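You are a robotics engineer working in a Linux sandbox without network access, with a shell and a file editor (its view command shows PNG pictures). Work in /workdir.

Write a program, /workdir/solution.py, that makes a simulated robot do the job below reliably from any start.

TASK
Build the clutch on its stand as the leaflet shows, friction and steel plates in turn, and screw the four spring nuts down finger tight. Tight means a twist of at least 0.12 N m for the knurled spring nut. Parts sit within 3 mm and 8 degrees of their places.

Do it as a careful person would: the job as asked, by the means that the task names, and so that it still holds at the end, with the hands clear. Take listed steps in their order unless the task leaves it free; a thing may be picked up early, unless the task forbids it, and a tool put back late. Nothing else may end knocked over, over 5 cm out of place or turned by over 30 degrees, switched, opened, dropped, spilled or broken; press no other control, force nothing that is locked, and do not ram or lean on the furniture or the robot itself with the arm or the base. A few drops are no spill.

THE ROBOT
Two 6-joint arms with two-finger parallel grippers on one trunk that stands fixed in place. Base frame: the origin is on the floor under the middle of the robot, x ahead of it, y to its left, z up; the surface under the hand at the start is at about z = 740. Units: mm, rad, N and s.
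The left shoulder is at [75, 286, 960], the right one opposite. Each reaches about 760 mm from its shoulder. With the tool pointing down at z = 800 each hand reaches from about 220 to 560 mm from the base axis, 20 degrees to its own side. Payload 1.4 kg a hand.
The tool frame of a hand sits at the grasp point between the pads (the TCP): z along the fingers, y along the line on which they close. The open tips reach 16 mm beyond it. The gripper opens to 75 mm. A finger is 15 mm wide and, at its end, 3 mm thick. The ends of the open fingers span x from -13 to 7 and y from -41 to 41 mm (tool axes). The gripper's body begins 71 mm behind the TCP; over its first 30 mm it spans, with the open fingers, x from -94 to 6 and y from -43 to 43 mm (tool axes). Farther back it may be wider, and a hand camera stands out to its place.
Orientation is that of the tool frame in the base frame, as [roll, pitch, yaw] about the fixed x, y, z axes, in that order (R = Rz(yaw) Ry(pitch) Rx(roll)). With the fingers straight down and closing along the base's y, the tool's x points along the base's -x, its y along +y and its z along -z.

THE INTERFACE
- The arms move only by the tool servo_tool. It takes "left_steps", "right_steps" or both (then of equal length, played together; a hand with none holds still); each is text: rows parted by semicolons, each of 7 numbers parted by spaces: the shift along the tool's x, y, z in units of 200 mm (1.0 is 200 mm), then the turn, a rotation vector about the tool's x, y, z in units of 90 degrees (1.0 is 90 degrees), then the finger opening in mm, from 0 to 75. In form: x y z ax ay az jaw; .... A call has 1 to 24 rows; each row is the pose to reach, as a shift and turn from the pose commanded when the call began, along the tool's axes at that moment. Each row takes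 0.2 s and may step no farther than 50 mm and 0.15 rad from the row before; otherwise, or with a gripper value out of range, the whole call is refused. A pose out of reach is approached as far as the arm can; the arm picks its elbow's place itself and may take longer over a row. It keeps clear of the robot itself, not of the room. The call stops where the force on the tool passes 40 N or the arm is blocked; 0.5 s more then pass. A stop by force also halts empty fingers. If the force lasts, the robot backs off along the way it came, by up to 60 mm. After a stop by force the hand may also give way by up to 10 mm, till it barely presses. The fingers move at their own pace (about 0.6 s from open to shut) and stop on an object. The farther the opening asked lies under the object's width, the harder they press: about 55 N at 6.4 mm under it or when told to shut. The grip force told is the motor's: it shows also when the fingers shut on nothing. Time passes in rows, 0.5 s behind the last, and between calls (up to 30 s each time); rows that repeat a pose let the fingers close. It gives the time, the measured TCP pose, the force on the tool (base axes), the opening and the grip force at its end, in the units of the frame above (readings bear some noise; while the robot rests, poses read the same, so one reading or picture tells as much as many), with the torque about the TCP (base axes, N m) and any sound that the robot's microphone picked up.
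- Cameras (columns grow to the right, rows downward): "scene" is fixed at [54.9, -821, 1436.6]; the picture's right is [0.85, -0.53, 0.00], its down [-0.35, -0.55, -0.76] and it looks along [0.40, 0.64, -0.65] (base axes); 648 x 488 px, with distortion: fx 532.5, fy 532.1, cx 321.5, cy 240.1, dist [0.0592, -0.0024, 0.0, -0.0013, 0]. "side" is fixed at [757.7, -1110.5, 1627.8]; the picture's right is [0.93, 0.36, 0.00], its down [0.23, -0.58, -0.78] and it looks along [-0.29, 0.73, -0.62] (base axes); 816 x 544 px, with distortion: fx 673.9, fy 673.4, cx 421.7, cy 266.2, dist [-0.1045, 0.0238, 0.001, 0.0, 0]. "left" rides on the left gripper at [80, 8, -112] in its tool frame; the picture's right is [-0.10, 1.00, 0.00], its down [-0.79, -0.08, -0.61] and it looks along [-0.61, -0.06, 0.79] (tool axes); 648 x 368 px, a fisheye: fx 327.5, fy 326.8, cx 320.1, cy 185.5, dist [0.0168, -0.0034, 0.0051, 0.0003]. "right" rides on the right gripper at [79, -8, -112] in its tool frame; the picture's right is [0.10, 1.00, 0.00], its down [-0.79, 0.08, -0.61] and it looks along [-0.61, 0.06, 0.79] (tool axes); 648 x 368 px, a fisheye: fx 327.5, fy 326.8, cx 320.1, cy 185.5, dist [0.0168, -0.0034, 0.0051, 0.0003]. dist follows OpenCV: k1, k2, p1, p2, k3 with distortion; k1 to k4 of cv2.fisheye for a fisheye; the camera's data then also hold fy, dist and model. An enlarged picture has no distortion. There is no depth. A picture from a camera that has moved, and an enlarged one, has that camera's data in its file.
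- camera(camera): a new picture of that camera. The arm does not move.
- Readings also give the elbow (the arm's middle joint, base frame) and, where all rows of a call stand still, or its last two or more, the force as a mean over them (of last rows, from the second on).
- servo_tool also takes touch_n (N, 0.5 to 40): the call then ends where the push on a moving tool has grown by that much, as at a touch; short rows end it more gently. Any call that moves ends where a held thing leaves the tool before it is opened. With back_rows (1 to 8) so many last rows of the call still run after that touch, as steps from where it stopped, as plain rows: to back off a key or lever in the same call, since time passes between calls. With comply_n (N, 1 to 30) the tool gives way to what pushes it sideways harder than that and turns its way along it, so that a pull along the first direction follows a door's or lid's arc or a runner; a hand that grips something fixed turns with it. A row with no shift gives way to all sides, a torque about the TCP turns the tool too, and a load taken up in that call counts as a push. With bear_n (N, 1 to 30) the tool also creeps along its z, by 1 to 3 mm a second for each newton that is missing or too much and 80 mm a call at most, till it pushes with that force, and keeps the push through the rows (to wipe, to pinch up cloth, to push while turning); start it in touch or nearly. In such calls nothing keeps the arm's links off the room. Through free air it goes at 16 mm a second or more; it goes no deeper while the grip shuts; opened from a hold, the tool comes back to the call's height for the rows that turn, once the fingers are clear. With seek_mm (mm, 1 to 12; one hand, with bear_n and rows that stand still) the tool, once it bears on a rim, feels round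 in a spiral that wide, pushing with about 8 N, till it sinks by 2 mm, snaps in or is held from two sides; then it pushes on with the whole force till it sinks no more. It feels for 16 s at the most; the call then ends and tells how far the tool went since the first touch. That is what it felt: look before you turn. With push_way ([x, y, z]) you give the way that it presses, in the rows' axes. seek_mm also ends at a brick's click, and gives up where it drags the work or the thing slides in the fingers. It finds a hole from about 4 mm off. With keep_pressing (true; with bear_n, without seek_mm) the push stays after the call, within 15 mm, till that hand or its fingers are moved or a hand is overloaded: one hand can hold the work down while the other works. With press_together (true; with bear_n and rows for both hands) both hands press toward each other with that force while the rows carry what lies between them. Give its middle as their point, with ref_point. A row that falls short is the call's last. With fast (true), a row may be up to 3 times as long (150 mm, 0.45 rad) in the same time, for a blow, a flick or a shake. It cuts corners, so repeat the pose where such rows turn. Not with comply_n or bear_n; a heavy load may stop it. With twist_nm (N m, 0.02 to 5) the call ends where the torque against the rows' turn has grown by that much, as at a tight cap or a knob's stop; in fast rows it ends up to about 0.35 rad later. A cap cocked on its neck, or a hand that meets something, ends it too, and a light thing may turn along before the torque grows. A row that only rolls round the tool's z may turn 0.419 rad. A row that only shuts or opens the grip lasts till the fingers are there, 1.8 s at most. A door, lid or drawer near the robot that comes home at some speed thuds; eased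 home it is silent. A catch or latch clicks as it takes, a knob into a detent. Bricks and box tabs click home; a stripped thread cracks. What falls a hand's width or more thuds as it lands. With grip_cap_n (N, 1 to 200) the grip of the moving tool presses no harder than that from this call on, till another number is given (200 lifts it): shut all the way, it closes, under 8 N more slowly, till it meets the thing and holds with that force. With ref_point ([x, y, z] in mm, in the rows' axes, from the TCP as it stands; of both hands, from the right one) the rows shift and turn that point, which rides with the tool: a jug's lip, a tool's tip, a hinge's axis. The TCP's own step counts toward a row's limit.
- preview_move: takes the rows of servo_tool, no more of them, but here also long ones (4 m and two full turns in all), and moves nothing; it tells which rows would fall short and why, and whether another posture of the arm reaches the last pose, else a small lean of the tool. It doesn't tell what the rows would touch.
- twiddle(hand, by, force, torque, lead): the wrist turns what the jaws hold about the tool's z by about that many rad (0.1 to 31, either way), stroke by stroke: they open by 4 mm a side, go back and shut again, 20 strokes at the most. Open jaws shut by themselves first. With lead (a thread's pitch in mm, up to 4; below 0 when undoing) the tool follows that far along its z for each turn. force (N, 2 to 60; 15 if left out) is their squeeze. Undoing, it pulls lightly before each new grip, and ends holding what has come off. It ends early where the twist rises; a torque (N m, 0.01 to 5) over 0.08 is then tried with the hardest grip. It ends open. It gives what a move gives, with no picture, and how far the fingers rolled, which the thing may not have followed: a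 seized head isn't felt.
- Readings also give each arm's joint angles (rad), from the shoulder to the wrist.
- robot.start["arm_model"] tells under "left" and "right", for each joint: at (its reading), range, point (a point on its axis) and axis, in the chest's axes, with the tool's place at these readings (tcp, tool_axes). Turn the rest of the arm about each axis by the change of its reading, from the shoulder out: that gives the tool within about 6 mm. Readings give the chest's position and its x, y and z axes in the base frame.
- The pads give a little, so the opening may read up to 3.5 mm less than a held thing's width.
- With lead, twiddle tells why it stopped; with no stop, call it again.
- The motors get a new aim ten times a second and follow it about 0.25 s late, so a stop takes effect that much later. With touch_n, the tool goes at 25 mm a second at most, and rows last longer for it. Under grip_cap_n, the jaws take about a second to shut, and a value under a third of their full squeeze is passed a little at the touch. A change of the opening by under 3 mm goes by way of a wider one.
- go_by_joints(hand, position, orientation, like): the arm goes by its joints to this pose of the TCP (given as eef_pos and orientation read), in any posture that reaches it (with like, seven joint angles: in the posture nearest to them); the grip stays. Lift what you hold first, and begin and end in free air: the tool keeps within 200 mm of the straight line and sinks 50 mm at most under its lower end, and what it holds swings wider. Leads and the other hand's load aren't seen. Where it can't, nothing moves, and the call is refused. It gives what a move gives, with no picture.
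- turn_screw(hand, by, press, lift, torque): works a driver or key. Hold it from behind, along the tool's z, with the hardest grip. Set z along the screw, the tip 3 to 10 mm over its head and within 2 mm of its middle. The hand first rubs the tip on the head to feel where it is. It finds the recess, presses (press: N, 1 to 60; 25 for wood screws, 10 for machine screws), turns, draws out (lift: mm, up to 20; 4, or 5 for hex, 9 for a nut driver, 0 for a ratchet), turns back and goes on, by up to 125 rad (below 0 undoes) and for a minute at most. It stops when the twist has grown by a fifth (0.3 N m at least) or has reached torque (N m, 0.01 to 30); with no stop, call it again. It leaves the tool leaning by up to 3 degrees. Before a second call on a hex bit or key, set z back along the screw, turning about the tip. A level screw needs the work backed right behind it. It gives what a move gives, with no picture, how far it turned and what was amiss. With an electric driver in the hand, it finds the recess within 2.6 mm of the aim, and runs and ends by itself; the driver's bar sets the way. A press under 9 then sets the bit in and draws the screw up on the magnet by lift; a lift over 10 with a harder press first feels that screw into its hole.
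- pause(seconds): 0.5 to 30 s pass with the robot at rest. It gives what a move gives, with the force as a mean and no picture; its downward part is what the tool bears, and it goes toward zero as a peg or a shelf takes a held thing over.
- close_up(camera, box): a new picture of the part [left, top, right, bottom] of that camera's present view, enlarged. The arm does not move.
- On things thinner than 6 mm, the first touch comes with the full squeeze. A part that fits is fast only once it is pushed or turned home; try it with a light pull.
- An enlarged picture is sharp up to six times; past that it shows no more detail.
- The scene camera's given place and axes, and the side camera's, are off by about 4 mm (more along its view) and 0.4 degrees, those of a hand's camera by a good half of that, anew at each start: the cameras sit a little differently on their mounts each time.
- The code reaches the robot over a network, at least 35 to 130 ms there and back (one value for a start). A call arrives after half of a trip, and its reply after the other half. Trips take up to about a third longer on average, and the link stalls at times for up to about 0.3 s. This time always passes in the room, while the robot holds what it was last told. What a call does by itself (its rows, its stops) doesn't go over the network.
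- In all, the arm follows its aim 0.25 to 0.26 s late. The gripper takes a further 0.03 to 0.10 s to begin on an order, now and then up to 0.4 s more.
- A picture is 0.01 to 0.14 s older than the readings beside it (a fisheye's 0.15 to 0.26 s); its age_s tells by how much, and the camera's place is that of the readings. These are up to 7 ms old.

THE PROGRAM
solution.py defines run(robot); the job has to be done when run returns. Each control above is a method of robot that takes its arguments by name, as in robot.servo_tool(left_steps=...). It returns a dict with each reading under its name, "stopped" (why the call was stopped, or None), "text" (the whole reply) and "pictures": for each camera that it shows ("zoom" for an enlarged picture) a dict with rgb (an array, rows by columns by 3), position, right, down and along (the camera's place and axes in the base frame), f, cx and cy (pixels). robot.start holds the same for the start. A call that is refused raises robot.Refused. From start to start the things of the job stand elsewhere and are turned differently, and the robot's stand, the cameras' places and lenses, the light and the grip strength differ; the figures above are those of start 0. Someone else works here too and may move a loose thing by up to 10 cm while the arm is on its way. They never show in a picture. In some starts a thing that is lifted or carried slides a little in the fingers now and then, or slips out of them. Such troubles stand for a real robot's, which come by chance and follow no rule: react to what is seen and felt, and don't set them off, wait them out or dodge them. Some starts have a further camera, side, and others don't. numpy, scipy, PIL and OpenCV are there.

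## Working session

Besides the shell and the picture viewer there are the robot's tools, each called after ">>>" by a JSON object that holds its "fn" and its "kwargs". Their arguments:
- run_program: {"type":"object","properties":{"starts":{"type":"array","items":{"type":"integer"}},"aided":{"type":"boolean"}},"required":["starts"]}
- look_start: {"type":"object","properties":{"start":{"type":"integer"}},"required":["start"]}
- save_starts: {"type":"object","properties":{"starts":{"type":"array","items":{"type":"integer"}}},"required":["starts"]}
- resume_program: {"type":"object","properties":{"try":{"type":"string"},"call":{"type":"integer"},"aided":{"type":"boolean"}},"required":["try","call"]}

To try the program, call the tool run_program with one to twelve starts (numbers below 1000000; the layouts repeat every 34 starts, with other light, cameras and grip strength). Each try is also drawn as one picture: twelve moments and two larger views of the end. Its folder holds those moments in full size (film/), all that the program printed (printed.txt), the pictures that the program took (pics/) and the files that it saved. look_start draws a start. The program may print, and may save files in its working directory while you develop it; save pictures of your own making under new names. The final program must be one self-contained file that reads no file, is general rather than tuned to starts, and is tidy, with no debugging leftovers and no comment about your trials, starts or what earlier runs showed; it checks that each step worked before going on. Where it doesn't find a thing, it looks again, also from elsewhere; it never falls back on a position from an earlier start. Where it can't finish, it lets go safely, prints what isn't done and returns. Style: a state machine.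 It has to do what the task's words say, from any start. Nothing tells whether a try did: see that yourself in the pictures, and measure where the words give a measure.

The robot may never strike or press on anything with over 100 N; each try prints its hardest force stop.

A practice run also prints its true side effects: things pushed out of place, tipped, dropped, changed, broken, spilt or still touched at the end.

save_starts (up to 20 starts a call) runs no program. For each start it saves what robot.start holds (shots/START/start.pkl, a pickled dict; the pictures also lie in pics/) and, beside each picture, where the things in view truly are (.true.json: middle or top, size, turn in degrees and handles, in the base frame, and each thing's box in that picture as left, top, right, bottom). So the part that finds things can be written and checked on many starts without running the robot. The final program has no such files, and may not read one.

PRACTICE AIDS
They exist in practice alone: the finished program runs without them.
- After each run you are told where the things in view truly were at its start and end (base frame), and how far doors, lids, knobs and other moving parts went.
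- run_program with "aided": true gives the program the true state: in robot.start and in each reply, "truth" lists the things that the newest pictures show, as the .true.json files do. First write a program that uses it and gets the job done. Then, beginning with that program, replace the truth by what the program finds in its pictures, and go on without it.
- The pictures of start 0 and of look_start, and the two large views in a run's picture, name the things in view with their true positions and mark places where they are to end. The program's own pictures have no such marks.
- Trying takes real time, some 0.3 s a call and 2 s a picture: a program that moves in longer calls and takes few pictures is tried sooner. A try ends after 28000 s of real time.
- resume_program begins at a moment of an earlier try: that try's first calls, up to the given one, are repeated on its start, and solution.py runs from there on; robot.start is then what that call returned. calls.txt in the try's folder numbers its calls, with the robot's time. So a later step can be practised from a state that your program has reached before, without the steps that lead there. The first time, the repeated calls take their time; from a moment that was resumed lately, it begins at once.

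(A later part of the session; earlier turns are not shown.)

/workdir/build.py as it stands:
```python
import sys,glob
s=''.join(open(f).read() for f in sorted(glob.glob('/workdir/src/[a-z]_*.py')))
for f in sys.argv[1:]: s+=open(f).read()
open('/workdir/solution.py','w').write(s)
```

>>> {"fn": "run_program", "kwargs": {"starts": [67], "aided": true}}

```text
start 67: the program ran to its end; ended at 42 s after 654 calls; force stops 0; side effects: none; picture: runs/042_start67/film.png
truly, at the start (base frame, mm): bronze bush middle [195.0, 150.0, 749.0], turned -71.0 degrees; clutch basket middle [307.0, 55.0, 764.0], turned -90.0 degrees; thrust washer middle [263.0, -48.0, 758.0], turned -90.0 degrees; clutch hub middle [256.0, -366.0, 776.0], turned 89.0 degrees; friction plate middle [463.0, 55.0, 758.0], turned -90.0 degrees; steel plate middle [463.0, -520.0, 758.0], turned -90.0 degrees; friction plate middle [463.0, 200.0, 758.0], turned -90.0 degrees; steel plate middle [307.0, -520.0, 758.0], turned -90.0 degrees; friction plate middle [307.0, 200.0, 758.0], turned -90.0 degrees; pressure plate middle [463.0, -375.0, 759.0], turned -90.0 degrees; release bearing middle [297.0, -239.0, 754.0], turned -141.0 degrees; clutch spring middle [213.0, -86.0, 750.0], turned -102.0 degrees; clutch spring middle [277.0, -294.0, 760.0], turned -80.0 degrees; clutch spring middle [358.0, -174.0, 760.0], turned 24.0 degrees; clutch spring middle [236.0, -213.0, 760.0], turned -63.0 degrees; lifter pin middle [345.0, -398.0, 760.0], turned -66.0 degrees
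truly, at the end (base frame, mm): bronze bush middle [195.0, 150.0, 749.0], turned -71.0 degrees; clutch basket middle [307.0, 55.0, 764.0], turned -90.0 degrees; thrust washer middle [263.0, -48.0, 758.0], turned -90.0 degrees; clutch hub middle [256.0, -366.0, 776.0], turned 89.0 degrees; friction plate middle [463.0, 55.0, 758.0], turned -90.0 degrees; steel plate middle [463.0, -520.0, 758.0], turned -90.0 degrees; friction plate middle [463.0, 200.0, 758.0], turned -90.0 degrees; steel plate middle [307.0, -520.0, 758.0], turned -90.0 degrees; friction plate middle [307.0, 200.0, 758.0], turned -90.0 degrees; pressure plate middle [463.0, -375.0, 759.0], turned -90.0 degrees; release bearing middle [297.0, -239.0, 754.0], turned -141.0 degrees; clutch spring middle [213.0, -86.0, 750.0], turned -102.0 degrees; clutch spring middle [277.0, -294.0, 760.0], turned -80.0 degrees; clutch spring middle [358.0, -174.0, 760.0], turned 24.0 degrees; clutch spring middle [236.0, -213.0, 760.0], turned -63.0 degrees; lifter pin middle [345.0, -398.0, 760.0], turned -66.0 degrees
```

```bash
cd /workdir && ls && wc -l src/*.py && python3 build.py && wc -l solution.py && cat src/d_arm.py
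```

```text
base.py
build.py
exp
lg
lib.py
mock.py
pics
rs
runs
sh.py
sheet.py
shots
solution.py
src
src_039
src_040
src_v1
st
start0
sub.py
tr.py
v
   139 src/a_geometry.py
   240 src/b_shapes.py
   188 src/c_vision.py
   230 src/d_arm.py
   206 src/e_room.py
   312 src/f_finding.py
   298 src/g_plan.py
   147 src/h_rig.py
   246 src/i_hand.py
   319 src/j_job.py
  2325 total
2325 solution.py


# ---------------------------------------------------------------------------
# One arm: soft joints with friction, read at the motors, and a camera on the hand.
# ---------------------------------------------------------------------------

class Trouble(Exception):
    """A step did not work out."""


class Unreachable(Trouble):
    """The arm can't get to a pose, and has not tried."""


class Arm:
    FRICTION = np.array([0.33, 0.9, 0.8, 0.7, 0.45, 0.4]) * DEG  # how far each joint trails its aim
    QUIVER = np.array([0.35, 0.9, -0.75, 0.6, 0.45, 0.4]) * DEG  # a wobble that frees the joints of it
    BACKLASH = np.array([0.14, 0, 0, 0, 0, 0.08]) * DEG          # how far each link trails its motor
    SWING = 2, 2, 1.7, 1.4, 1.1, 0.7, 0
    WIDE = 140, 0, 507, 367

    def __init__(self, robot, side):
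        start = robot.start
        self.robot, self.side = robot, side
        self.chain = Chain(start["arm_model"][side], np.array(start["chest position"]))
        self.q = self.chain.zero
        self.play, self.sag = np.zeros(6), np.zeros(6)
        self.read(start)
        self.aim = self.q.copy()
        self.jaw = float(np.clip(self.opening, 0, 75))
        self.offsets = np.zeros(6)
        self.calibrated = self.frame = pose((-480, 0, -766))
        picture = start["pictures"].get(side) or robot.camera(camera=side)["pictures"][side]
        self.mount = inv(self.chain.tool(self.q)) @ eye_of(picture)
        self.lens = picture["f"], np.array([picture["cx"], picture["cy"]]), np.array(picture["rgb"].shape[1::-1])

    def read(self, reply):
        R = Rotation.from_euler("xyz", reply[self.side + "_orientation"]).as_matrix()
        rough = np.array(reply[self.side + "_joint angles"])[Chain.JOINTS]
        q, reached = self.chain.solve(pose(reply[self.side + "_eef_pos"], R)[None], rough)
        q = q[0] if reached[0] and np.abs(q[0] - rough).max() < DEG else rough
        self.play = np.clip(self.play - (q - self.q), -self.BACKLASH, self.BACKLASH)
        self.q = q
        self.opening = reply[self.side + "_opening"]
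        self.squeeze = reply[self.side + "_gripper_force"]
        self.force = np.array(reply[self.side + "_ft_force"])
        self.torque = np.array(reply[self.side + "_ft_torque"])

    @property
    def links(self):
        return self.q + self.play

    @property
    def tool(self):
        return self.tool_at(self.links)

    def tool_at(self, links):
        return self.frame @ self.chain.tool(links + self.offsets)

    def span(self, point):
        """The level vector from the arm's base to the point."""
        return (point - carry(self.frame, self.chain.points[0])) * (1, 1, 0)

    def bearing(self, point):
        dx, dy, _ = self.span(point)
        return np.arctan2(dy, dx) / DEG

    def solve(self, targets, seed=None):
        """Link angles that bring the true tool to the targets, and the degrees to spare at the limits."""
        targets = inv(self.frame) @ np.array(targets).reshape(-1, 4, 4)
        q, reached = self.chain.solve(targets, None if seed is None else seed + self.offsets)
        q -= self.offsets
        elbow = self.chain.frames(q)[1][:, 1:4]
        bend = np.arccos((unit(elbow[:, 1] - elbow[:, 0]) * unit(elbow[:, 2] - elbow[:, 1])).sum(1).clip(-1, 1))
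        spare = np.minimum(np.minimum(q - self.chain.low, self.chain.high - q).min(1) / DEG - 3,
                           np.maximum(bend / DEG - 22, (bend / DEG - 22) / 5))
        return q, np.where(reached, spare, -90)

    def angles_for(self, targets):
        for seed in (self.links, None):
            q, spare = self.solve(targets, seed)
            if spare.min() > -2:
                return q
        raise Unreachable("a pose is out of reach")

    def send(self, aims, jaws=None, **options):
        """Plays joint aims as rows, splitting steps that are too long. Tells why it stopped, if it did."""
        jaws = np.broadcast_to(self.jaw if jaws is None else np.clip(jaws, 0, 75), len(aims))
        limit = np.array([47, 0.14]) * (3 if options.get("fast") else 1)
        rows, last = [], self.aim
        for aim, jaw in zip(aims, jaws):
            count = 1
            while True:
                piece = np.linspace(last, aim, count + 1)
                T = self.chain.tool(piece)
                step = inv(T[:-1]) @ T[1:]
                length = max(norm(step[:, :3, 3], axis=1).max() / limit[0],
                             norm(rotvec(step[:, :3, :3]), axis=1).max() / limit[1])
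                if length <= 1:
                    break
                count = max(count + 1, int(count * length))
            rows += [(q, jaw) for q in piece[1:]]
            last = aim
        for first in range(0, len(rows), 24):
            batch = rows[first:first + 24]
            steps = inv(self.chain.tool(self.aim)) @ self.chain.tool(np.array([q for q, _ in batch]))
            numbers = np.c_[steps[:, :3, 3] / 200, rotvec(steps[:, :3, :3]) / (np.pi / 2), [j for _, j in batch]]
            text = "; ".join(" ".join("%.6f" % x for x in row) for row in numbers)
            reply = self.robot.servo_tool(**{self.side + "_steps": text}, **options)
            self.read(reply)
            self.aim, self.jaw = batch[-1]
            stopped = reply["stopped"] or ("out of reach" in reply["text"] and "out of reach")
            if stopped:
                self.aim = self.q.copy()
                return stopped
        return None

    def move(self, aims, jaws=None, **options):
        stopped = self.send(aims, jaws, **options)
        if stopped:
            raise Trouble(stopped)

    def grip(self, jaw, **options):
        self.move([self.aim] * 2, jaw, **options)

    def line(self, target, count):
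        """Link angles along the straight line to target."""
        start = self.tool
        return self.angles_for([nudged(start, step_to(start, target) * k / count) for k in range(1, count + 1)])

    def rush(self, path, jaw=None):
        """Goes along the link angles to within a few mm, aiming beyond each by the joints' friction."""
        path = np.array(path)
        ways = np.clip(np.diff(np.vstack([self.links, path]), axis=0) / (0.5 * DEG), -1, 1)
        self.move(np.repeat(path + self.sag + ways * self.FRICTION, 2, axis=0), jaw)

    def quiver(self, path, jaw=None):
        """Goes along the link angles, one to a row, with a wobble that dies away at the end."""
        swing = np.r_[np.full(len(path), self.SWING[0]), self.SWING]
        swing[-2::-2] *= -1
        path = np.vstack([path] + [path[-1]] * len(self.SWING))
        self.move(path + self.sag + swing[:, None] * self.QUIVER, jaw)
        self.play = np.zeros(6)

    def glide(self, target, jaw=None, pace=10):
        """Goes straight toward target, and tells how far from it the tool came to rest."""
        self.quiver(self.line(target, int(np.clip(norm(target[:3, 3] - self.tool[:3, 3]) / pace + 1, 1, 16))), jaw)
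        return self.tool[:3, 3] - target[:3, 3]

    def settle(self, target, within=(0.8, 1.0), jaw=None, tries=4, gain=0.6):
        """Comes to within so many mm, level and in height, of a target in free air."""
        goal = self.angles_for([target])[0]
        for _ in range(tries):
            long_way = norm(target[:3, 3] - self.tool[:3, 3]) > 8
            miss = self.glide(target, jaw)
            if norm(miss) > 50:
                raise Trouble("something is in the hand's way")
            self.aim = self.aim - (0.9 if norm(miss) > 5 else 0.25 if long_way else gain) * (goal - self.links)
            if norm(miss[:2]) < within[0] and abs(miss[2]) < within[1]:
                break
        return miss

    def nodded(self, links, height):
        """The link angles after the shoulder alone has raised the tool by height."""
        reach = norm(self.span(self.tool_at(links)[:3, 3])) - 20
        return links - np.eye(6)[1] * height / reach

    def poised(self, tool, height):
        """The pose from which a dip by height leads to the tool pose."""
        return self.tool_at(self.nodded(self.angles_for([tool])[0], height))

    def dip(self, depth, slack=True):
        """Lowers the tool by the shoulder alone, so that friction holds the other joints where they are."""
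        before = self.tool[2, 3]
        first = self.aim + np.eye(6)[1] * self.FRICTION[1] * slack
        self.move(np.linspace(first, self.nodded(first, -depth), 5))
        return before - self.tool[2, 3]

    def sink(self, height):
        """Dips the tool to a height, or till it rests on something. Tells how far above that height it is."""
        self.dip(max(self.tool[2, 3] - height - 1.2, 0))
        if self.tool[2, 3] > height + 1:
            self.dip(min(self.tool[2, 3] - height + 0.5, 4), False)
        return self.tool[2, 3] - height

    def lower(self, target):
        """Goes straight down to target, stage by stage and with no wobble, as far as nothing holds the tool up."""
        path = self.line(target, int(max(self.tool[2, 3] - target[2, 3], 0) / 6) + 1)
        ways = np.clip((path[-1] - self.links) / (0.5 * DEG), -1, 1)
        for q in path:
            self.move([q + self.sag + ways * self.FRICTION] * 2)
            if self.tool[2, 3] > self.tool_at(q)[2, 3] + 7:
                break

    def ease(self):
        """Takes the shoulder's push off what the tool rests on, without raising the tool."""
        aim = self.aim.copy()
        aim[1] = min(aim[1], self.q[1] + self.sag[1] + self.FRICTION[1] / 2)
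        self.move([aim] * 2)

    def arc(self, start, centre, angle, pace):
        """Joint aims that swing the tool from start about the upright line through centre, pace degrees a row."""
        angles = np.linspace(0, angle, max(int(np.ceil(abs(angle) / pace)), 1) + 1)
        path = self.angles_for([turned(start, a, centre) for a in angles])
        return list(path + np.clip(np.gradient(path, axis=0) / (0.4 * DEG), -1, 1) * self.FRICTION)

    def look(self, point=None, radius=None):
        """An enlarged picture of the ball about point, or of the middle of the camera's view."""
        tool = self.tool
        eye, box = tool @ self.mount, self.WIDE
        if point is not None:
            f, centre, size = self.lens
            local = carry(inv(eye), point)
            middle = centre + f * np.arctan2(norm(local[:2]), local[2]) * unit(local[:2])
            half = np.clip(f * np.arctan(radius / norm(local)), 54, size[1] / 2 - 1)
            middle = np.clip(middle, half, size - 1 - half)
            box = np.r_[middle - half, middle + half]
        picture = self.robot.close_up(camera=self.side, box=[int(x) for x in box])["pictures"]["zoom"]
        hand = [(shape, tool @ T) for shape, T in fingers(self.opening) + alone(PALM)]
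        return View(picture, eye, hand + [(TRUNK, self.frame)])

    def find_fingers(self):
        """Learns from the open fingers' outline how the camera sits on the hand."""
        view = self.look()
        view.eye, view.hand, body = self.mount, [], fingers(75)
        rough = scan(view, body, [ORIGIN], 7, 0.5)[0]
        fit = refine(view, body, rough.T, ORIGIN, [3, 3, 3, 0.3, 0.3, 0.3], (6, 4, 3, 2, 2))
        if fit.match > 0.4:
            self.mount = inv(fit.T) @ self.mount
        return fit.match > 0.4
```

```bash
cd /workdir && cat src/e_room.py && cat src/h_rig.py
```

```text
# ---------------------------------------------------------------------------
# The room: what stands where, and how much space it leaves the hand.
# ---------------------------------------------------------------------------

BLADE = np.array([(6.5, -60), (6, 15.5), (-4, 15.5), (-94, -42)])  # a finger's outline in the tool's x and z
HAND_BODY = np.array(  # points on the gripper's body, the camera and the wrist
    [(x, y, z) for x in (-94, -44, 8) for y in (-60, -30, 0, 30, 60) for z in (-55, -100)]
    + [(x, y, z) for x, z in ((45, -116), (88, -105), (102, -122), (85, -136)) for y in (-20, -7, 7, 20)]
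    + [(-44 + 45 * np.cos(a), 45 * np.sin(a), z) for a in np.arange(6) * np.pi / 3 for z in (-150, -240)])


def pinch_point(tilt, reach):
    """The middle of the pads, in the tool's frame, at reach above their lowest point."""
    height = BLADE @ -np.array([np.sin(tilt * DEG), np.cos(tilt * DEG)])
    low = height.argmin()
    sides = [np.arange(low, -1, -1), np.arange(low, len(BLADE))]
    x, z = np.mean([[np.interp(height[low] + reach, height[side], BLADE[side, k]) for k in (0, 1)]
                    for side in sides], axis=0)
    return np.array([x, 0, z])


def hand_points(opening):
    """Points on the whole hand, in the tool's frame."""
    along = np.array([0, 0.04, 0.08, 0.13, 0.2, 0.28, 0.36, 0.45, 0.55, 0.7, 0.85, 1])[:, None]
    x, z = np.vstack([BLADE[1] + along * (BLADE[0] - BLADE[1]), BLADE[2] + along * (BLADE[3] - BLADE[2]),
                      np.c_[np.zeros(7), np.linspace(15.5, -44, 7)]]).T
    back = np.interp(-z, [-15.5, 0, 12, 30, 48], [2.6, 5, 7, 14.5, 22])
    blades = [np.c_[x, side * (opening / 2 + y) + 0 * x, z] for side in (-1, 1) for y in (0, back)]
    return np.vstack(blades + [HAND_BODY])


def gap(aside, above):
    """The distance to a solid, from how far a point is beside it and above it. Below 0 is inside."""
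    return np.hypot(np.maximum(aside, 0), np.maximum(above, 0)) + np.minimum(np.maximum(aside, above), 0)


def beside(box, points):
    return np.maximum(abs(points[..., 0] - box[0]) - box[2], abs(points[..., 1] - box[1]) - box[3])


def floor_at(point):
    return BOARD_TOP if beside(BOARD, point) < 0 else TABLE_TOP


class Part:
    def __init__(self, kind, T, match=0.0):
        self.kind, self.T, self.match = kind, T, match

    @property
    def middle(self):
        return carry(self.T, EZ * self.kind.height / 2)

    @property
    def upright(self):
        return tilt_of(self.T) < 12

    @property
    def lean(self):
        """How far it is from standing as it should."""
        return min(tilt_of(self.T), 180 - tilt_of(self.T)) if self.kind in ALIKE else tilt_of(self.T)

    @property
    def level(self):
        """Whether it rests flat on an end or on its side, rather than leans."""
        return abs(wrap(tilt_of(self.T), 90)) < 15

    def doubt(self, level, height, lean, turn):
        """These doubts of its pose, for a fit. A round part that stands has no turn to doubt."""
        return [level, level, height, lean, lean, turn if self.kind.period or self.lean > 12 else 0.2]

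    @property
    def heading(self):
        """The yaw of the axis of a part that lies or leans."""
        return np.arctan2(self.T[1, 2], self.T[0, 2]) / DEG

    @property
    def on_stand(self):
        return norm(self.middle[:2]) < 58 and self.skin[:, 2].min() > 6

    @property
    def skin(self):
        return carry(self.T, self.kind.skin)

    def distance(self, points):
        x, y, z = carry(inv(self.T), points).T
        cx, cy, inner, outer, bottom, top = self.kind.bulk.T[..., None]
        radius = np.hypot(x - cx, y - cy)
        aside = np.maximum(radius - outer, np.where(inner > 0, inner - radius, -np.inf))
        return gap(aside, z - top if self.upright else np.maximum(z - top, bottom - z)).min(0)


class Room:
    """The bench and the parts: loose ones, and those built onto the stand."""

    BASE = 0, 0, 61, 61, BOARD_TOP, 0
    SHAFT = [ring(0, 20.8, 0, 10), ring(0, 8.4, 0, 42.5)]
    ROOMY = 25   # more clearance than this is of no account
    CRUISE = 45  # no loose part is taller, wherever it may have been put
    DETOURS = [(up, 0) for up in (0, 20, 45, 75, 110, 150, 200)] + [(up, out) for out in (50, 110) for up in (30, 90, 160)]

    def __init__(self):
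        self.loose, self.built = [], []
        self.trunk = ORIGIN
        self.leaflet = None

    def fitted(self, kind):
        return [part for part in self.built if part.kind is kind]

    @property
    def astray(self):
        """The parts that are on the stand, but are not known to be in their seats."""
        return [part for part in self.loose if part.on_stand]

    @property
    def top(self):
        return max([self.SHAFT[1][5]] + [part.T[2, 3] + part.kind.height for part in self.built])

    @property
    def assembly(self):
        return alone(STAND) + [(part.kind.shape, part.T) for part in self.built]

    @property
    def fixture(self):
        return self.assembly + alone(TRAY)

    def behind_leaflet(self, points):
        """How far points lie behind the plane of the leaning leaflet, and how far beside it."""
        x, y, z = np.moveaxis(carry(inv(self.leaflet[0]), points), -1, 0)
        return x - 0.34 * z, abs(y) - self.leaflet[1]

    def clearance(self, points, floor):
        """For each set of points, the least distance to the things that rise above floor."""
        shape, points = points.shape[:-1], points.reshape(-1, 3)
        _, y, z = points.T
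        own = carry(inv(self.trunk), points)
        shelf = gap(beside(SHELF, own), own[:, 2] - SHELF[5]) - 3
        shoulders = np.hypot(own[:, 0] - 75, abs(own[:, 1]) - 286) - 62
        bins = gap(np.minimum(y + BOARD[3] + 150, BOARD[3] + 45 - y), z - 90)
        least = np.minimum.reduce([shelf, shoulders, bins])
        if floor < TABLE_TOP:
            least = np.minimum(least, z - TABLE_TOP)
        if self.leaflet:
            behind, aside = self.behind_leaflet(points)
            least = np.minimum(least, gap(np.maximum(-behind, aside), z - 300))
        low = np.flatnonzero(z < 75 + self.ROOMY)
        points, nearest = points[low], least[low]
        x, y, z = points.T
        for box in [BOARD, BLOCK, self.BASE] + RAILS:
            near = (beside(box, points) < self.ROOMY) & (box[5] > floor)
            nearest[near] = np.minimum(nearest[near], gap(beside(box, points[near]), z[near] - box[5]))
        for cx, cy, _, outer, _, top in PEGS + [PEDESTAL] + self.SHAFT:
            nearest = np.minimum(nearest, gap(np.hypot(x - cx, y - cy) - outer, z - top))
        for part in self.loose + self.built:
            cx, cy, cz = part.middle
            near = np.maximum.reduce([abs(x - cx), abs(y - cy), z - cz]) < part.kind.radius + self.ROOMY + 3
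            nearest[near] = np.minimum(nearest[near], part.distance(points[near]))
        least[low] = nearest
        return least.reshape(shape).min(-1)

    def space(self, poses, points, floor=-np.inf):
        """The clearance of points that ride with the tool, at each of the poses."""
        poses = np.array(poses).reshape(-1, 4, 4)
        return self.clearance(points @ poses[:, :3, :3].transpose(0, 2, 1) + poses[:, None, :3, 3], floor)

    def in_sight(self, eye, point):
        """Whether nothing that is tall stands between the eye and the point."""
        line = point + np.arange(60, max(norm(eye - point), 61), 10)[:, None] * unit(eye - point)
        return self.clearance(line[None], BOARD_TOP)[0] > 5

    def route(self, arm, goal, points):
        """Link angles that lead the arm to the pose goal, as low as leaves it clear of the room."""
        def leeway(poses):
            lowest = (poses[:, 2, :3] @ points.T).min(1) + poses[:, 2, 3]
            return np.minimum(self.space(poses, points), lowest - self.CRUISE + 22)

        start, end = arm.tool, arm.angles_for([goal])[0]
        ends = np.array([start, goal])
        needed = leeway(ends) - 1
        best = -np.inf, None
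        for rise, out in self.DETOURS:
            height = min(start[2, 3], goal[2, 3]) + rise
            path = [arm.links] + [q for T in ends for q in self.above(arm, T, height, out)] + [end]
            fine = np.vstack([np.linspace(a, b, int(np.abs(b - a).max() / (1.5 * DEG)) + 2)
                              for a, b in zip(path, path[1:])])
            poses = arm.tool_at(fine)
            away = norm(poses[:, None, :3, 3] - ends[:, :3, 3], axis=2)
            spare = (leeway(poses) - np.minimum((needed + away / 4).min(1), 22)).min()
            if spare >= 0:
                return path[1:]
            if spare > best[0]:
                best = spare, path[1:]
        if best[0] < -12:
            raise Unreachable("no clear way for the arm")
        return best[1]

    @staticmethod
    def above(arm, T, height, out):
        """The link angles, if any, for a pose that high over T and that much farther out, or as near as is in reach."""
        if height < T[2, 3] + 5 and not out:
            return []
        outward = carry(spin(arm.bearing(T[:3, 3])), EX)
        lift = EZ * max(height - T[2, 3], 0)
        q, spare = arm.solve([pose(lift + outward * (out + d)) @ T for d in (0, -15, 15, -30, 30, -50, -80, -120)])
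        return list(q[spare > 0][:1])


# ---------------------------------------------------------------------------
# The two arms in the room: getting about, and learning how the arms sit.
# ---------------------------------------------------------------------------

class Rig:
    """One arm works while the other is parked at its side."""

    SIGHT = np.array([-np.sin(22 * DEG), 0, np.cos(22 * DEG)])  # the camera's clearest way past the fingertips
    PARKING = {"left": hand_pose((250, 420, 1010), 30), "right": hand_pose((200, -560, 1000), -60)}

    def __init__(self, robot):
        self.robot = robot
        self.arms = self.right, self.left = Arm(robot, "right"), Arm(robot, "left")
        self.arm = self.right
        self.room = Room()
        self.room.trunk = self.arm.calibrated
        self.held = self.hold = None  # the part in the hand, and its pose in the tool's frame
        self.sightings = []

    @property
    def builder(self):
        return min(self.arms, key=lambda arm: norm(arm.span(np.zeros(3))))

    def points(self, jaw=None):
        """Points on the hand and on what it holds."""
        points = hand_points(max(jaw or 0, self.arm.opening))
        return np.vstack([points, carry(self.hold, self.held.kind.skin)]) if self.held else points

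    def go(self, goal, jaw=None):
        self.arm.rush(self.room.route(self.arm, goal, self.points(jaw)), jaw)

    def park(self):
        self.arm.frame = self.arm.calibrated
        self.go(self.arm.frame @ self.PARKING[self.arm.side])

    def use(self, arm):
        if arm is not self.arm:
            self.park()
            self.arm = arm

    def first_clear(self, poses, jaw=None, needed=10, point=None):
        """The first of the poses that is in reach and clear of the room; if may be, with the point in sight."""
        clear = []
        for T in np.array(poses)[self.arm.solve(poses)[1] > 0]:
            if self.room.space(T, self.points(jaw))[0] > needed:
                if point is None or self.room.in_sight((T @ self.arm.mount)[:3, 3], point):
                    return T
                clear.append(T)
        if not clear:
            raise Unreachable("no clear pose is within reach")
        return clear[0]

    def over(self, tool, height, jaw=None, needed=6, point=None):
        """A clear pose about that high over the tool pose, drawn back as far as reach demands."""
        back = carry(spin(self.arm.bearing(tool[:3, 3])), -EX)
        poses = [pose(height * more * (EZ + share * back)) @ tool
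                 for more in (1, 1.4, 0.7) for share in (0, 0.3, -0.3, 0.6, 1)]
        return self.first_clear(poses, jaw, needed, point)

    def face(self, point, distance, yaw=None, tilt=5, jaw=None):
        """Brings the camera to look at a point from that far, about as yaw and tilt say."""
        self.arm.frame = self.arm.calibrated
        bearing = self.arm.bearing(point)
        yaw = bearing if yaw is None else yaw
        turns = wrap(bearing - yaw) * np.array([0, 0.3, 0.6, 1, 1, 1, 1, 1]) + [0, 0, 0, 0, -35, 35, -70, 70]
        stances = [(far, turn, more) for far in (1, 1.15, 0.88, 1.35) for turn in turns
                   for more in (0, 10, -10, 20, -20, 30, -30, 40) if -30 < tilt + more < 50]
        stances.sort(key=lambda stance: 6 * abs(stance[0] - 1) + abs(stance[1]) / 45 + abs(stance[2]) / 20)
        poses = [hand_pose(point, yaw + turn, tilt + more) @ pose(-self.arm.mount[:3, 3] - far * distance * self.SIGHT)
                 for far, turn, more in stances]
        self.go(self.first_clear(poses, jaw, 12, point), jaw)

    def stand_back(self):
        self.face(40 * EZ, 340, jaw=75)

    def home(self, view, body, pivot, doubt, span, grain=0.8, least=0.2):
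        """Corrects where the arm is thought to be, by a body in view whose place is known."""
        correction, fit = register(view, body, pivot, doubt, span, grain, least)
        self.arm.frame = correction @ self.arm.frame
        return fit.match > least

    def find_stand(self):
        """Looks over the bench for the stand's red base, and moves the frame of the work to it."""
        for x, y in ((0, 0), (0, -220), (0, 220), (-150, -110), (-150, 110), (140, 0)):
            self.face(np.array([x, y, 0.0]), 380)
            view = self.arm.look()
            red = view.rgb[..., 0] > 1.55 * view.rgb[..., 1:].max(2) + 5
            _, _, boxes, centres = cv2.connectedComponentsWithStats(red.astype(np.uint8))
            for k in np.argsort(-boxes[1:, 4])[:2] + 1:
                guess = pose(view.at_height(centres[k], 0)[0])
                fit = locate(view, alone(STAND), guess, [30, 30, 12, 6, 6, 20], 30, range(-40, 50, 10), 2.5, 8)
                if fit.match > 0.3 and fit.count > 150:
                    frame = inv(pose(fit.T[:3, 3]) @ spin(wrap(yaw_of(fit.T), 90))) @ self.arm.frame
                    for arm in self.arms:
                        arm.frame = arm.calibrated = self.room.trunk = frame
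                    return
        raise Trouble("the stand is not to be seen")

    def calibrate(self):
        """Views the stand from several postures, to learn how far the arm's links lie from their readings."""
        arm, origin = self.arm, np.zeros(3)
        stances = (0, 10, 0), (-35, 20, 10), (35, 20, -10), (0, -10, 0), (-50, 0, -15), (50, 0, 15), (0, 35, 0)
        for yaw, tilt, lean in stances:
            poses = np.array([hand_pose(origin, arm.bearing(origin) + yaw * k, tilt + more, lean * k) @ pose((x, 0, -z))
                              for more in (0, 10, 20) for k in (1, 0.6) for x, z in ((40, 135), (60, 190))])
            q, spare = arm.solve(poses)
            if spare.max() > 0:
                arm.rush([q[np.argmax(spare > 0)]])
                view = arm.look(10 * EZ, 125 if self.sighted(arm) < 2 else 100)
                rough = scan(view, alone(STAND), [spin(a) for a in (-6, 0, 6)], 70, 3, 2)[:3]
                fit = best_of(refine(view, alone(STAND), guess.T, guess.T, [20, 20, 20, 5, 5, 5],
                                     (24, 16, 10, 6, 3, 2, 2)) for guess in rough or [Fit(ORIGIN)])
                if fit.match > 0.3:
                    self.sightings.append((arm, arm.links, inv(view.eye) @ fit.T, origin, 1))
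                    self.adjust()
        if self.sighted(arm) < 2:
            raise Trouble("the %s camera does not see the stand well" % arm.side)

    def sighted(self, arm):
        return sum(sighting[0] is arm for sighting in self.sightings)

    def adjust(self):
        """Chooses the arms' errors and the stand's place so that all sightings of the bench agree.

        A sighting is an arm, its link angles, the stand's pose as its camera saw it, the point
        that was looked at, and a weight.
        """
        def frames(x):
            return [inv(pose(x[18:21]) @ spin(x[21])) @ pose(shift) for shift in (x[6:9], x[15:18])]

        def residuals(x):
            errors = [x[:18] / np.tile([1, 1, 1, 4, 4, 4, 3, 3, 3], 2)]
            for arm, frame, offsets in zip(self.arms, frames(x), (x[:6], x[9:15])):
                for hand, links, seen, pivot, weight in self.sightings:
                    if hand is arm:
                        T = frame @ arm.chain.tool(links + offsets * DEG) @ arm.mount @ seen @ pose(pivot)
                        errors.append(weight * step_to(pose(pivot), T) / np.repeat([2, 0.4 * DEG], 3))
            return np.concatenate(errors)

        stand = inv(self.room.trunk)
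        first = np.r_[self.right.offsets / DEG, 0, 0, 0, self.left.offsets / DEG, 0, 0, 0, stand[:3, 3], yaw_of(stand)]
        x = least_squares(residuals, first, loss="soft_l1", x_scale=1.0).x
        for arm, frame, offsets in zip(self.arms, frames(x), (x[:6], x[9:15])):
            arm.offsets, arm.frame, arm.calibrated = offsets * DEG, frame, frame
        self.room.trunk = inv(pose(x[18:21]) @ spin(x[21]))
```

```bash
cd /workdir && cat src/i_hand.py
```

```text
# ---------------------------------------------------------------------------
# Handiwork: taking a part, setting it down, bringing it into its place, and turning a nut.
# ---------------------------------------------------------------------------

class Fitter(Rig):
    LIGHT_GRIP = NUT.width - 2.5  # the pads slip on a nut that has come home
    CLEAR_OF_NUT = NUT.width + 9
    TWIST = 0.2                   # N m, well over what counts as tight

    def __init__(self, robot):
        super().__init__(robot)
        self.width = 0  # of the held part, between the pads

    def home_on_part(self, part, first):
        """Learns where the arm is from a part, unless that is hidden. Tells whether it rests as it was thought to."""
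        arm, kind, span = self.arm, part.kind, 15 if first else 5
        view = arm.look(part.middle, kind.radius + span + 4)
        view.neighbours = self.room.fixture
        if kind.large or kind is WASHER:
            doubt = part.doubt(10, 4, 1, 6) if first else part.doubt(3, 2, 1, 3)
            fit = locate(view, kind.detail, part.T, doubt, span, grain=kind.grain)
            seen = Part(kind, fit.T) if fit.match > 0.2 and fit.count >= 40 else None
        else:
            seen = recognise(view, self.room, part, span, first)
        if seen is None:
            if view.shows(part.skin + 2 * EZ).mean() > 0.5:
                raise Trouble("the %s is not where it was" % kind.name)
            return True
        agreement = seen.T[:3, 2] @ part.T[:3, 2]
        if (abs(agreement) if kind in ALIKE else agreement) < np.cos(14 * DEG):
            part.T = seen.T
            return False
        swing = spin(wrap(part.heading - seen.heading, 180) * (15 < tilt_of(part.T) < 165))
        correction = part.T @ inv(seen.T) if kind.large else pose(part.middle) @ swing @ pose(-seen.middle)
        arm.frame = correction @ arm.frame
        return True

    def take(self, part, grasp):
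        """Closes in on the part by eye, grips it and lifts it. Leaves it if it turns out to rest otherwise."""
        arm, tool = self.arm, part.T @ grasp.local
        vantage = self.over(tool, 75 if part.kind.large else 45, grasp.opening, point=part.middle)
        self.go(vantage, grasp.opening)
        arm.settle(vantage, tries=1)
        if not self.home_on_part(part, True):
            return
        tips = carry(tool, hand_points(0))[:, 2].min()
        hover = raised(tool, np.clip(part.skin[:, 2].max() + 4 - tips, 7, 14))
        for _ in range(3):
            arm.settle(hover, (1.5, 2), tries=2)
            if not self.home_on_part(part, False):
                return
            if norm((arm.tool - hover)[:2, 3]) < 2.5:
                break
        arm.settle(arm.poised(tool, 4), (1.5, 1.5), tries=2)
        if arm.sink(tool[2, 3]) > (6.5 if part.kind.large else 4):
            raise Trouble("the fingers do not get down beside the %s" % part.kind.name)
        arm.grip(max(0, grasp.width - 10))
        if not grasp.width - 4.5 < arm.opening < grasp.width + 4:
            arm.grip(grasp.opening)
            raise Trouble("the fingers missed the %s" % part.kind.name)
        if not part.upright:
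            part.T = turned(part.T, wrap(hand_yaw(tool) - part.heading, 90), part.middle)
        self.room.loose.remove(part)
        self.held, self.hold, self.width = part, inv(arm.tool) @ part.T, grasp.width
        lifted = self.over(tool, 45, needed=-5)
        arm.rush(arm.line(lifted, 2))
        arm.glide(lifted)
        arm.sag = (arm.angles_for([lifted])[0] - arm.links) * part.kind.large
        self.see_hold()

    def holding(self):
        return self.held is not None and self.arm.opening > self.width - 5 and self.arm.squeeze > 8

    def see_hold(self):
        """Measures how the part sits between the fingers."""
        arm, kind = self.arm, self.held.kind
        if not self.holding():
            raise Trouble("the %s has slipped out" % kind.name)
        self.held.T = arm.tool @ self.hold
        view, lean = arm.look(self.held.middle, kind.radius + 14), 1.5 if self.held.upright else 4
        fit = locate(view, kind.detail, self.held.T, self.held.doubt(3, 3, lean, 4), 4, kind.turns, kind.grain)
        if fit.match < 0.3:
            swings = [arm.tool @ pose(R=rot(EY * a * DEG)) @ self.hold for a in range(-24, 25, 8)]
            slid = best_of(locate(view, kind.detail, T, self.held.doubt(8, 3, 5, 5), 12, kind.turns[::2], kind.grain)
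                           for T in swings)
            fit = slid if slid.match > 1.25 * fit.match else fit
        if fit.match < 0.15:
            raise Trouble("the %s is not to be seen in the hand" % kind.name)
        self.held.T = steadied(view, kind, fit.T, self.held.T)
        self.hold = inv(arm.tool) @ self.held.T

    def has_slid(self, view):
        """Whether the picture shows the held part elsewhere than it was."""
        if not self.holding():
            return True
        body, T = self.held.kind.detail, self.arm.tool @ self.hold
        view.blockers = []
        stays = refine(view, body, T, T, [0.3] * 6, (2, 2))
        moves = locate(view, body, T, self.held.doubt(3, 1, 2, 2), 5, tries=2)
        return moves.match > 1.3 * stays.match and norm(np.subtract(*view.project([T[:3, 3], moves.T[:3, 3]]))) > 4

    def let_go(self, gap):
        self.arm.grip(self.width + 2 * gap)
        self.held, self.arm.sag = None, np.zeros(6)

    def withdraw(self):
        """Raises the hand straight out from among the parts."""
        arm = self.arm
        lowest = carry(arm.tool, self.points())[:, 2].min()
        clear = self.room.top + 8 if norm(arm.tool[:2, 3]) < 110 else Room.CRUISE
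        if lowest < clear:
            arm.glide(self.over(arm.tool, clear - lowest, needed=-20))

    def set_down(self, spot):
        """Lowers the held part onto the board at the tool pose spot, and leaves it there."""
        arm, part = self.arm, self.held
        above = self.over(spot, 30)
        self.go(above)
        arm.settle(above, tries=1)
        arm.settle(arm.poised(spot, 8), (3, 2), tries=2)
        arm.dip(6)
        while arm.tool[2, 3] > spot[2, 3] - 10 and arm.dip(3, False) > 1.2:
            pass
        arm.ease()
        part.T = arm.tool @ self.hold
        self.let_go(WIDE_GAP)
        if part.lean < 45:
            part.T = pose((*part.middle[:2], BOARD_TOP)) @ spin(yaw_of(part.T))
        self.room.loose.append(part)
        self.withdraw()

    def see_clutch(self, doubt=(1.5, 1.5, 1, 0.3, 0.3, 0.1), radius=70):
        """A picture of the clutch, by which the arm learns where it is."""
        view = self.arm.look(EZ * min(self.room.top - 15, 45), radius)
        if self.held:
            view.blockers.append((self.held.kind.shape, self.arm.tool @ self.hold))
        body = self.room.assembly + [(part.kind.shape, part.T) for part in self.room.astray]
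        for span in (2 * doubt[0], 30):
            if self.home(view, body, 25 * EZ, doubt, span, least=0.13):
                return view
        raise Trouble("the clutch is not to be seen")

    def see_site(self, mate=None):
        """A first picture of the clutch on arriving, which also tells how the parts that have play now sit."""
        view = self.see_clutch((5, 5, 4, 1, 1, 0.1), 85)
        self.see_play(view, [BASKET, FRICTION_PLATE], 1.2, range(-21, 22, 3))
        self.see_play(view, [HUB, STEEL_PLATE, PRESSURE_PLATE, BEARING, SPRING, NUT], 0.5, range(-6, 7, 3))
        if mate is BEARING:
            self.see_play(view, [BEARING], 1.8, [0])
        return view

    def see_play(self, view, kinds, play, turns):
        """Finds how the built parts of some kinds have turned as one, and shifted within their play."""
        group = [part for part in self.room.built if part.kind in kinds]
        if not group:
            return
        others = [part for part in self.room.built + self.room.astray if part not in group]
        view.neighbours = alone(STAND) + [(part.kind.shape, part.T) for part in others]
        T = group[0].T
        shapes = [(part.kind.shape, inv(T) @ part.T) for part in group]
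        starts = [fit.T for fit in scan(view, shapes, [T @ spin(turn) for turn in turns], 1, 0.8)[:2]] + [T]
        fit = best_of(refine(view, shapes, start, pose(T[2, 3] * EZ, start[:3, :3]), [0.5, 0.5, 0.1, 0.05, 0.05, 3],
                             (6, 4, 2.5, 2)) for start in starts)
        view.neighbours = []
        if fit.match > 0.18 and fit.count > 30:
            shift = pose((*fit.T[:2, 3].clip(-play, play), T[2, 3])) @ spin(yaw_of(fit.T)) @ inv(T)
            for part in group + [part for part in self.room.astray if part.kind in kinds]:
                part.T = shift @ part.T

    def held_at(self):
        """Where the held part is now, after a look at the clutch and at the part."""
        if self.has_slid(self.see_clutch()):
            self.see_hold()
        return self.arm.tool @ self.hold

    def line_up(self, goal, within, drop):
        """Hovers so that a dip of the shoulder, by about drop, will bring the held part to the pose goal."""
        arm, aims, strayed = self.arm, [], False
        arm.settle(arm.poised(goal @ inv(self.hold), drop), (1, 1.5), tries=2)
        for attempt in range(14):
            hold, height = self.hold, self.held_at()[2, 3] - goal[2, 3]
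            miss = norm((arm.tool_at(arm.nodded(arm.links, -max(height, 0) * bool(drop))) @ self.hold - goal)[:2, 3])
            if drop and height < -3 and miss < 2.5:
                return
            if miss < within * max(1, 0.5 + attempt / 8) and -3 < height < 3 + 2 * drop:
                return
            aims = aims[-2:] * (hold is self.hold) + [arm.nodded(arm.angles_for([goal @ inv(self.hold)])[0], drop)]
            target = arm.tool_at(np.mean(aims, axis=0))
            if strayed and miss > 2.5:
                arm.settle(raised(target, 10), (1.2, 2), tries=4)
            strayed = miss > 2.5 and not strayed
            arm.settle(target, tries=1, gain=0.35)
        raise Trouble("the %s does not come to rest over its place" % self.held.kind.name)

    def enter(self, step, seat, release):
        """Brings the held part past the rim at its gate, down to the height release.

        Where it lands on the rim, it is tried a little to each side.
        """
        arm, past = self.arm, max(step.gate - 3.5, release + 2.5)
        for aside in ((0, 0), (1.3, 0), (-1.3, 0), (0, 1.3), (0, -1.3), (2.4, 0), (-2.4, 0)):
            gate = pose(carry(spin(hand_yaw(arm.tool)), (*aside, step.gate - step.seat))) @ seat
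            self.line_up(gate, step.within, 3.5)
            down = raised(gate, release - step.gate) @ inv(self.hold)
            arm.sink(down[2, 3] + max(step.gate - 2.5 - release, 0))
            if arm.tool[2, 3] > down[2, 3] + 1.5:
                arm.lower(down)
            arm.ease()
            height = self.held_at()[2, 3]
            if height < past:
                return
            arm.glide(raised(arm.tool, step.gate + 5 - height))
        raise Trouble("the %s does not go in" % step.kind.name)

    def straddle(self, nut, yaw, tilt):
        """Lowers the open fingers about a nut on its stud. Tells where the stud is."""
        arm = self.arm
        above = self.over(nut_pose(nut.middle, yaw, tilt), 30, self.CLEAR_OF_NUT)
        self.go(above, self.CLEAR_OF_NUT)
        arm.settle(above, tries=1)
        self.see_site()
        tool = nut_pose(nut.middle, yaw, tilt)
        arm.settle(raised(tool, 16), (1.5, 2), tries=2)
        self.see_clutch()
        if norm(arm.settle(tool, (1.2, 1.5), tries=3)) > 5:
            raise Trouble("the fingers do not get down beside the nut")
        return nut.T[:3, 3]

    def stroke(self, start, post, angle, jaw, pace, **options):
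        """Swings the open hand back to start, grips the nut and turns it clockwise.

        Tells why it stopped early, if it did: the twist has grown, or the pads have slipped off the nut.
        """
        arm = self.arm
        behind = wrap(hand_yaw(start) - hand_yaw(arm.tool))
        back, forth = arm.arc(turned(start, -behind, post), post, behind, 17), arm.arc(start, post, -angle, pace)
        rest = (back[-1] + forth[0]) / 2
        arm.move([arm.aim] + back[1:] + [rest, rest], [self.CLEAR_OF_NUT] * (len(back) + 1) + [jaw], fast=True)
        if abs(arm.opening - NUT.width) > 3.5 and jaw < NUT.width - 5:
            raise Trouble("the fingers missed the nut")
        stopped = arm.send(forth[1:] + forth[-1:], **options) or ""
        if stopped and "torque" not in stopped and "held thing" not in stopped:
            raise Trouble(stopped)
        return stopped
```

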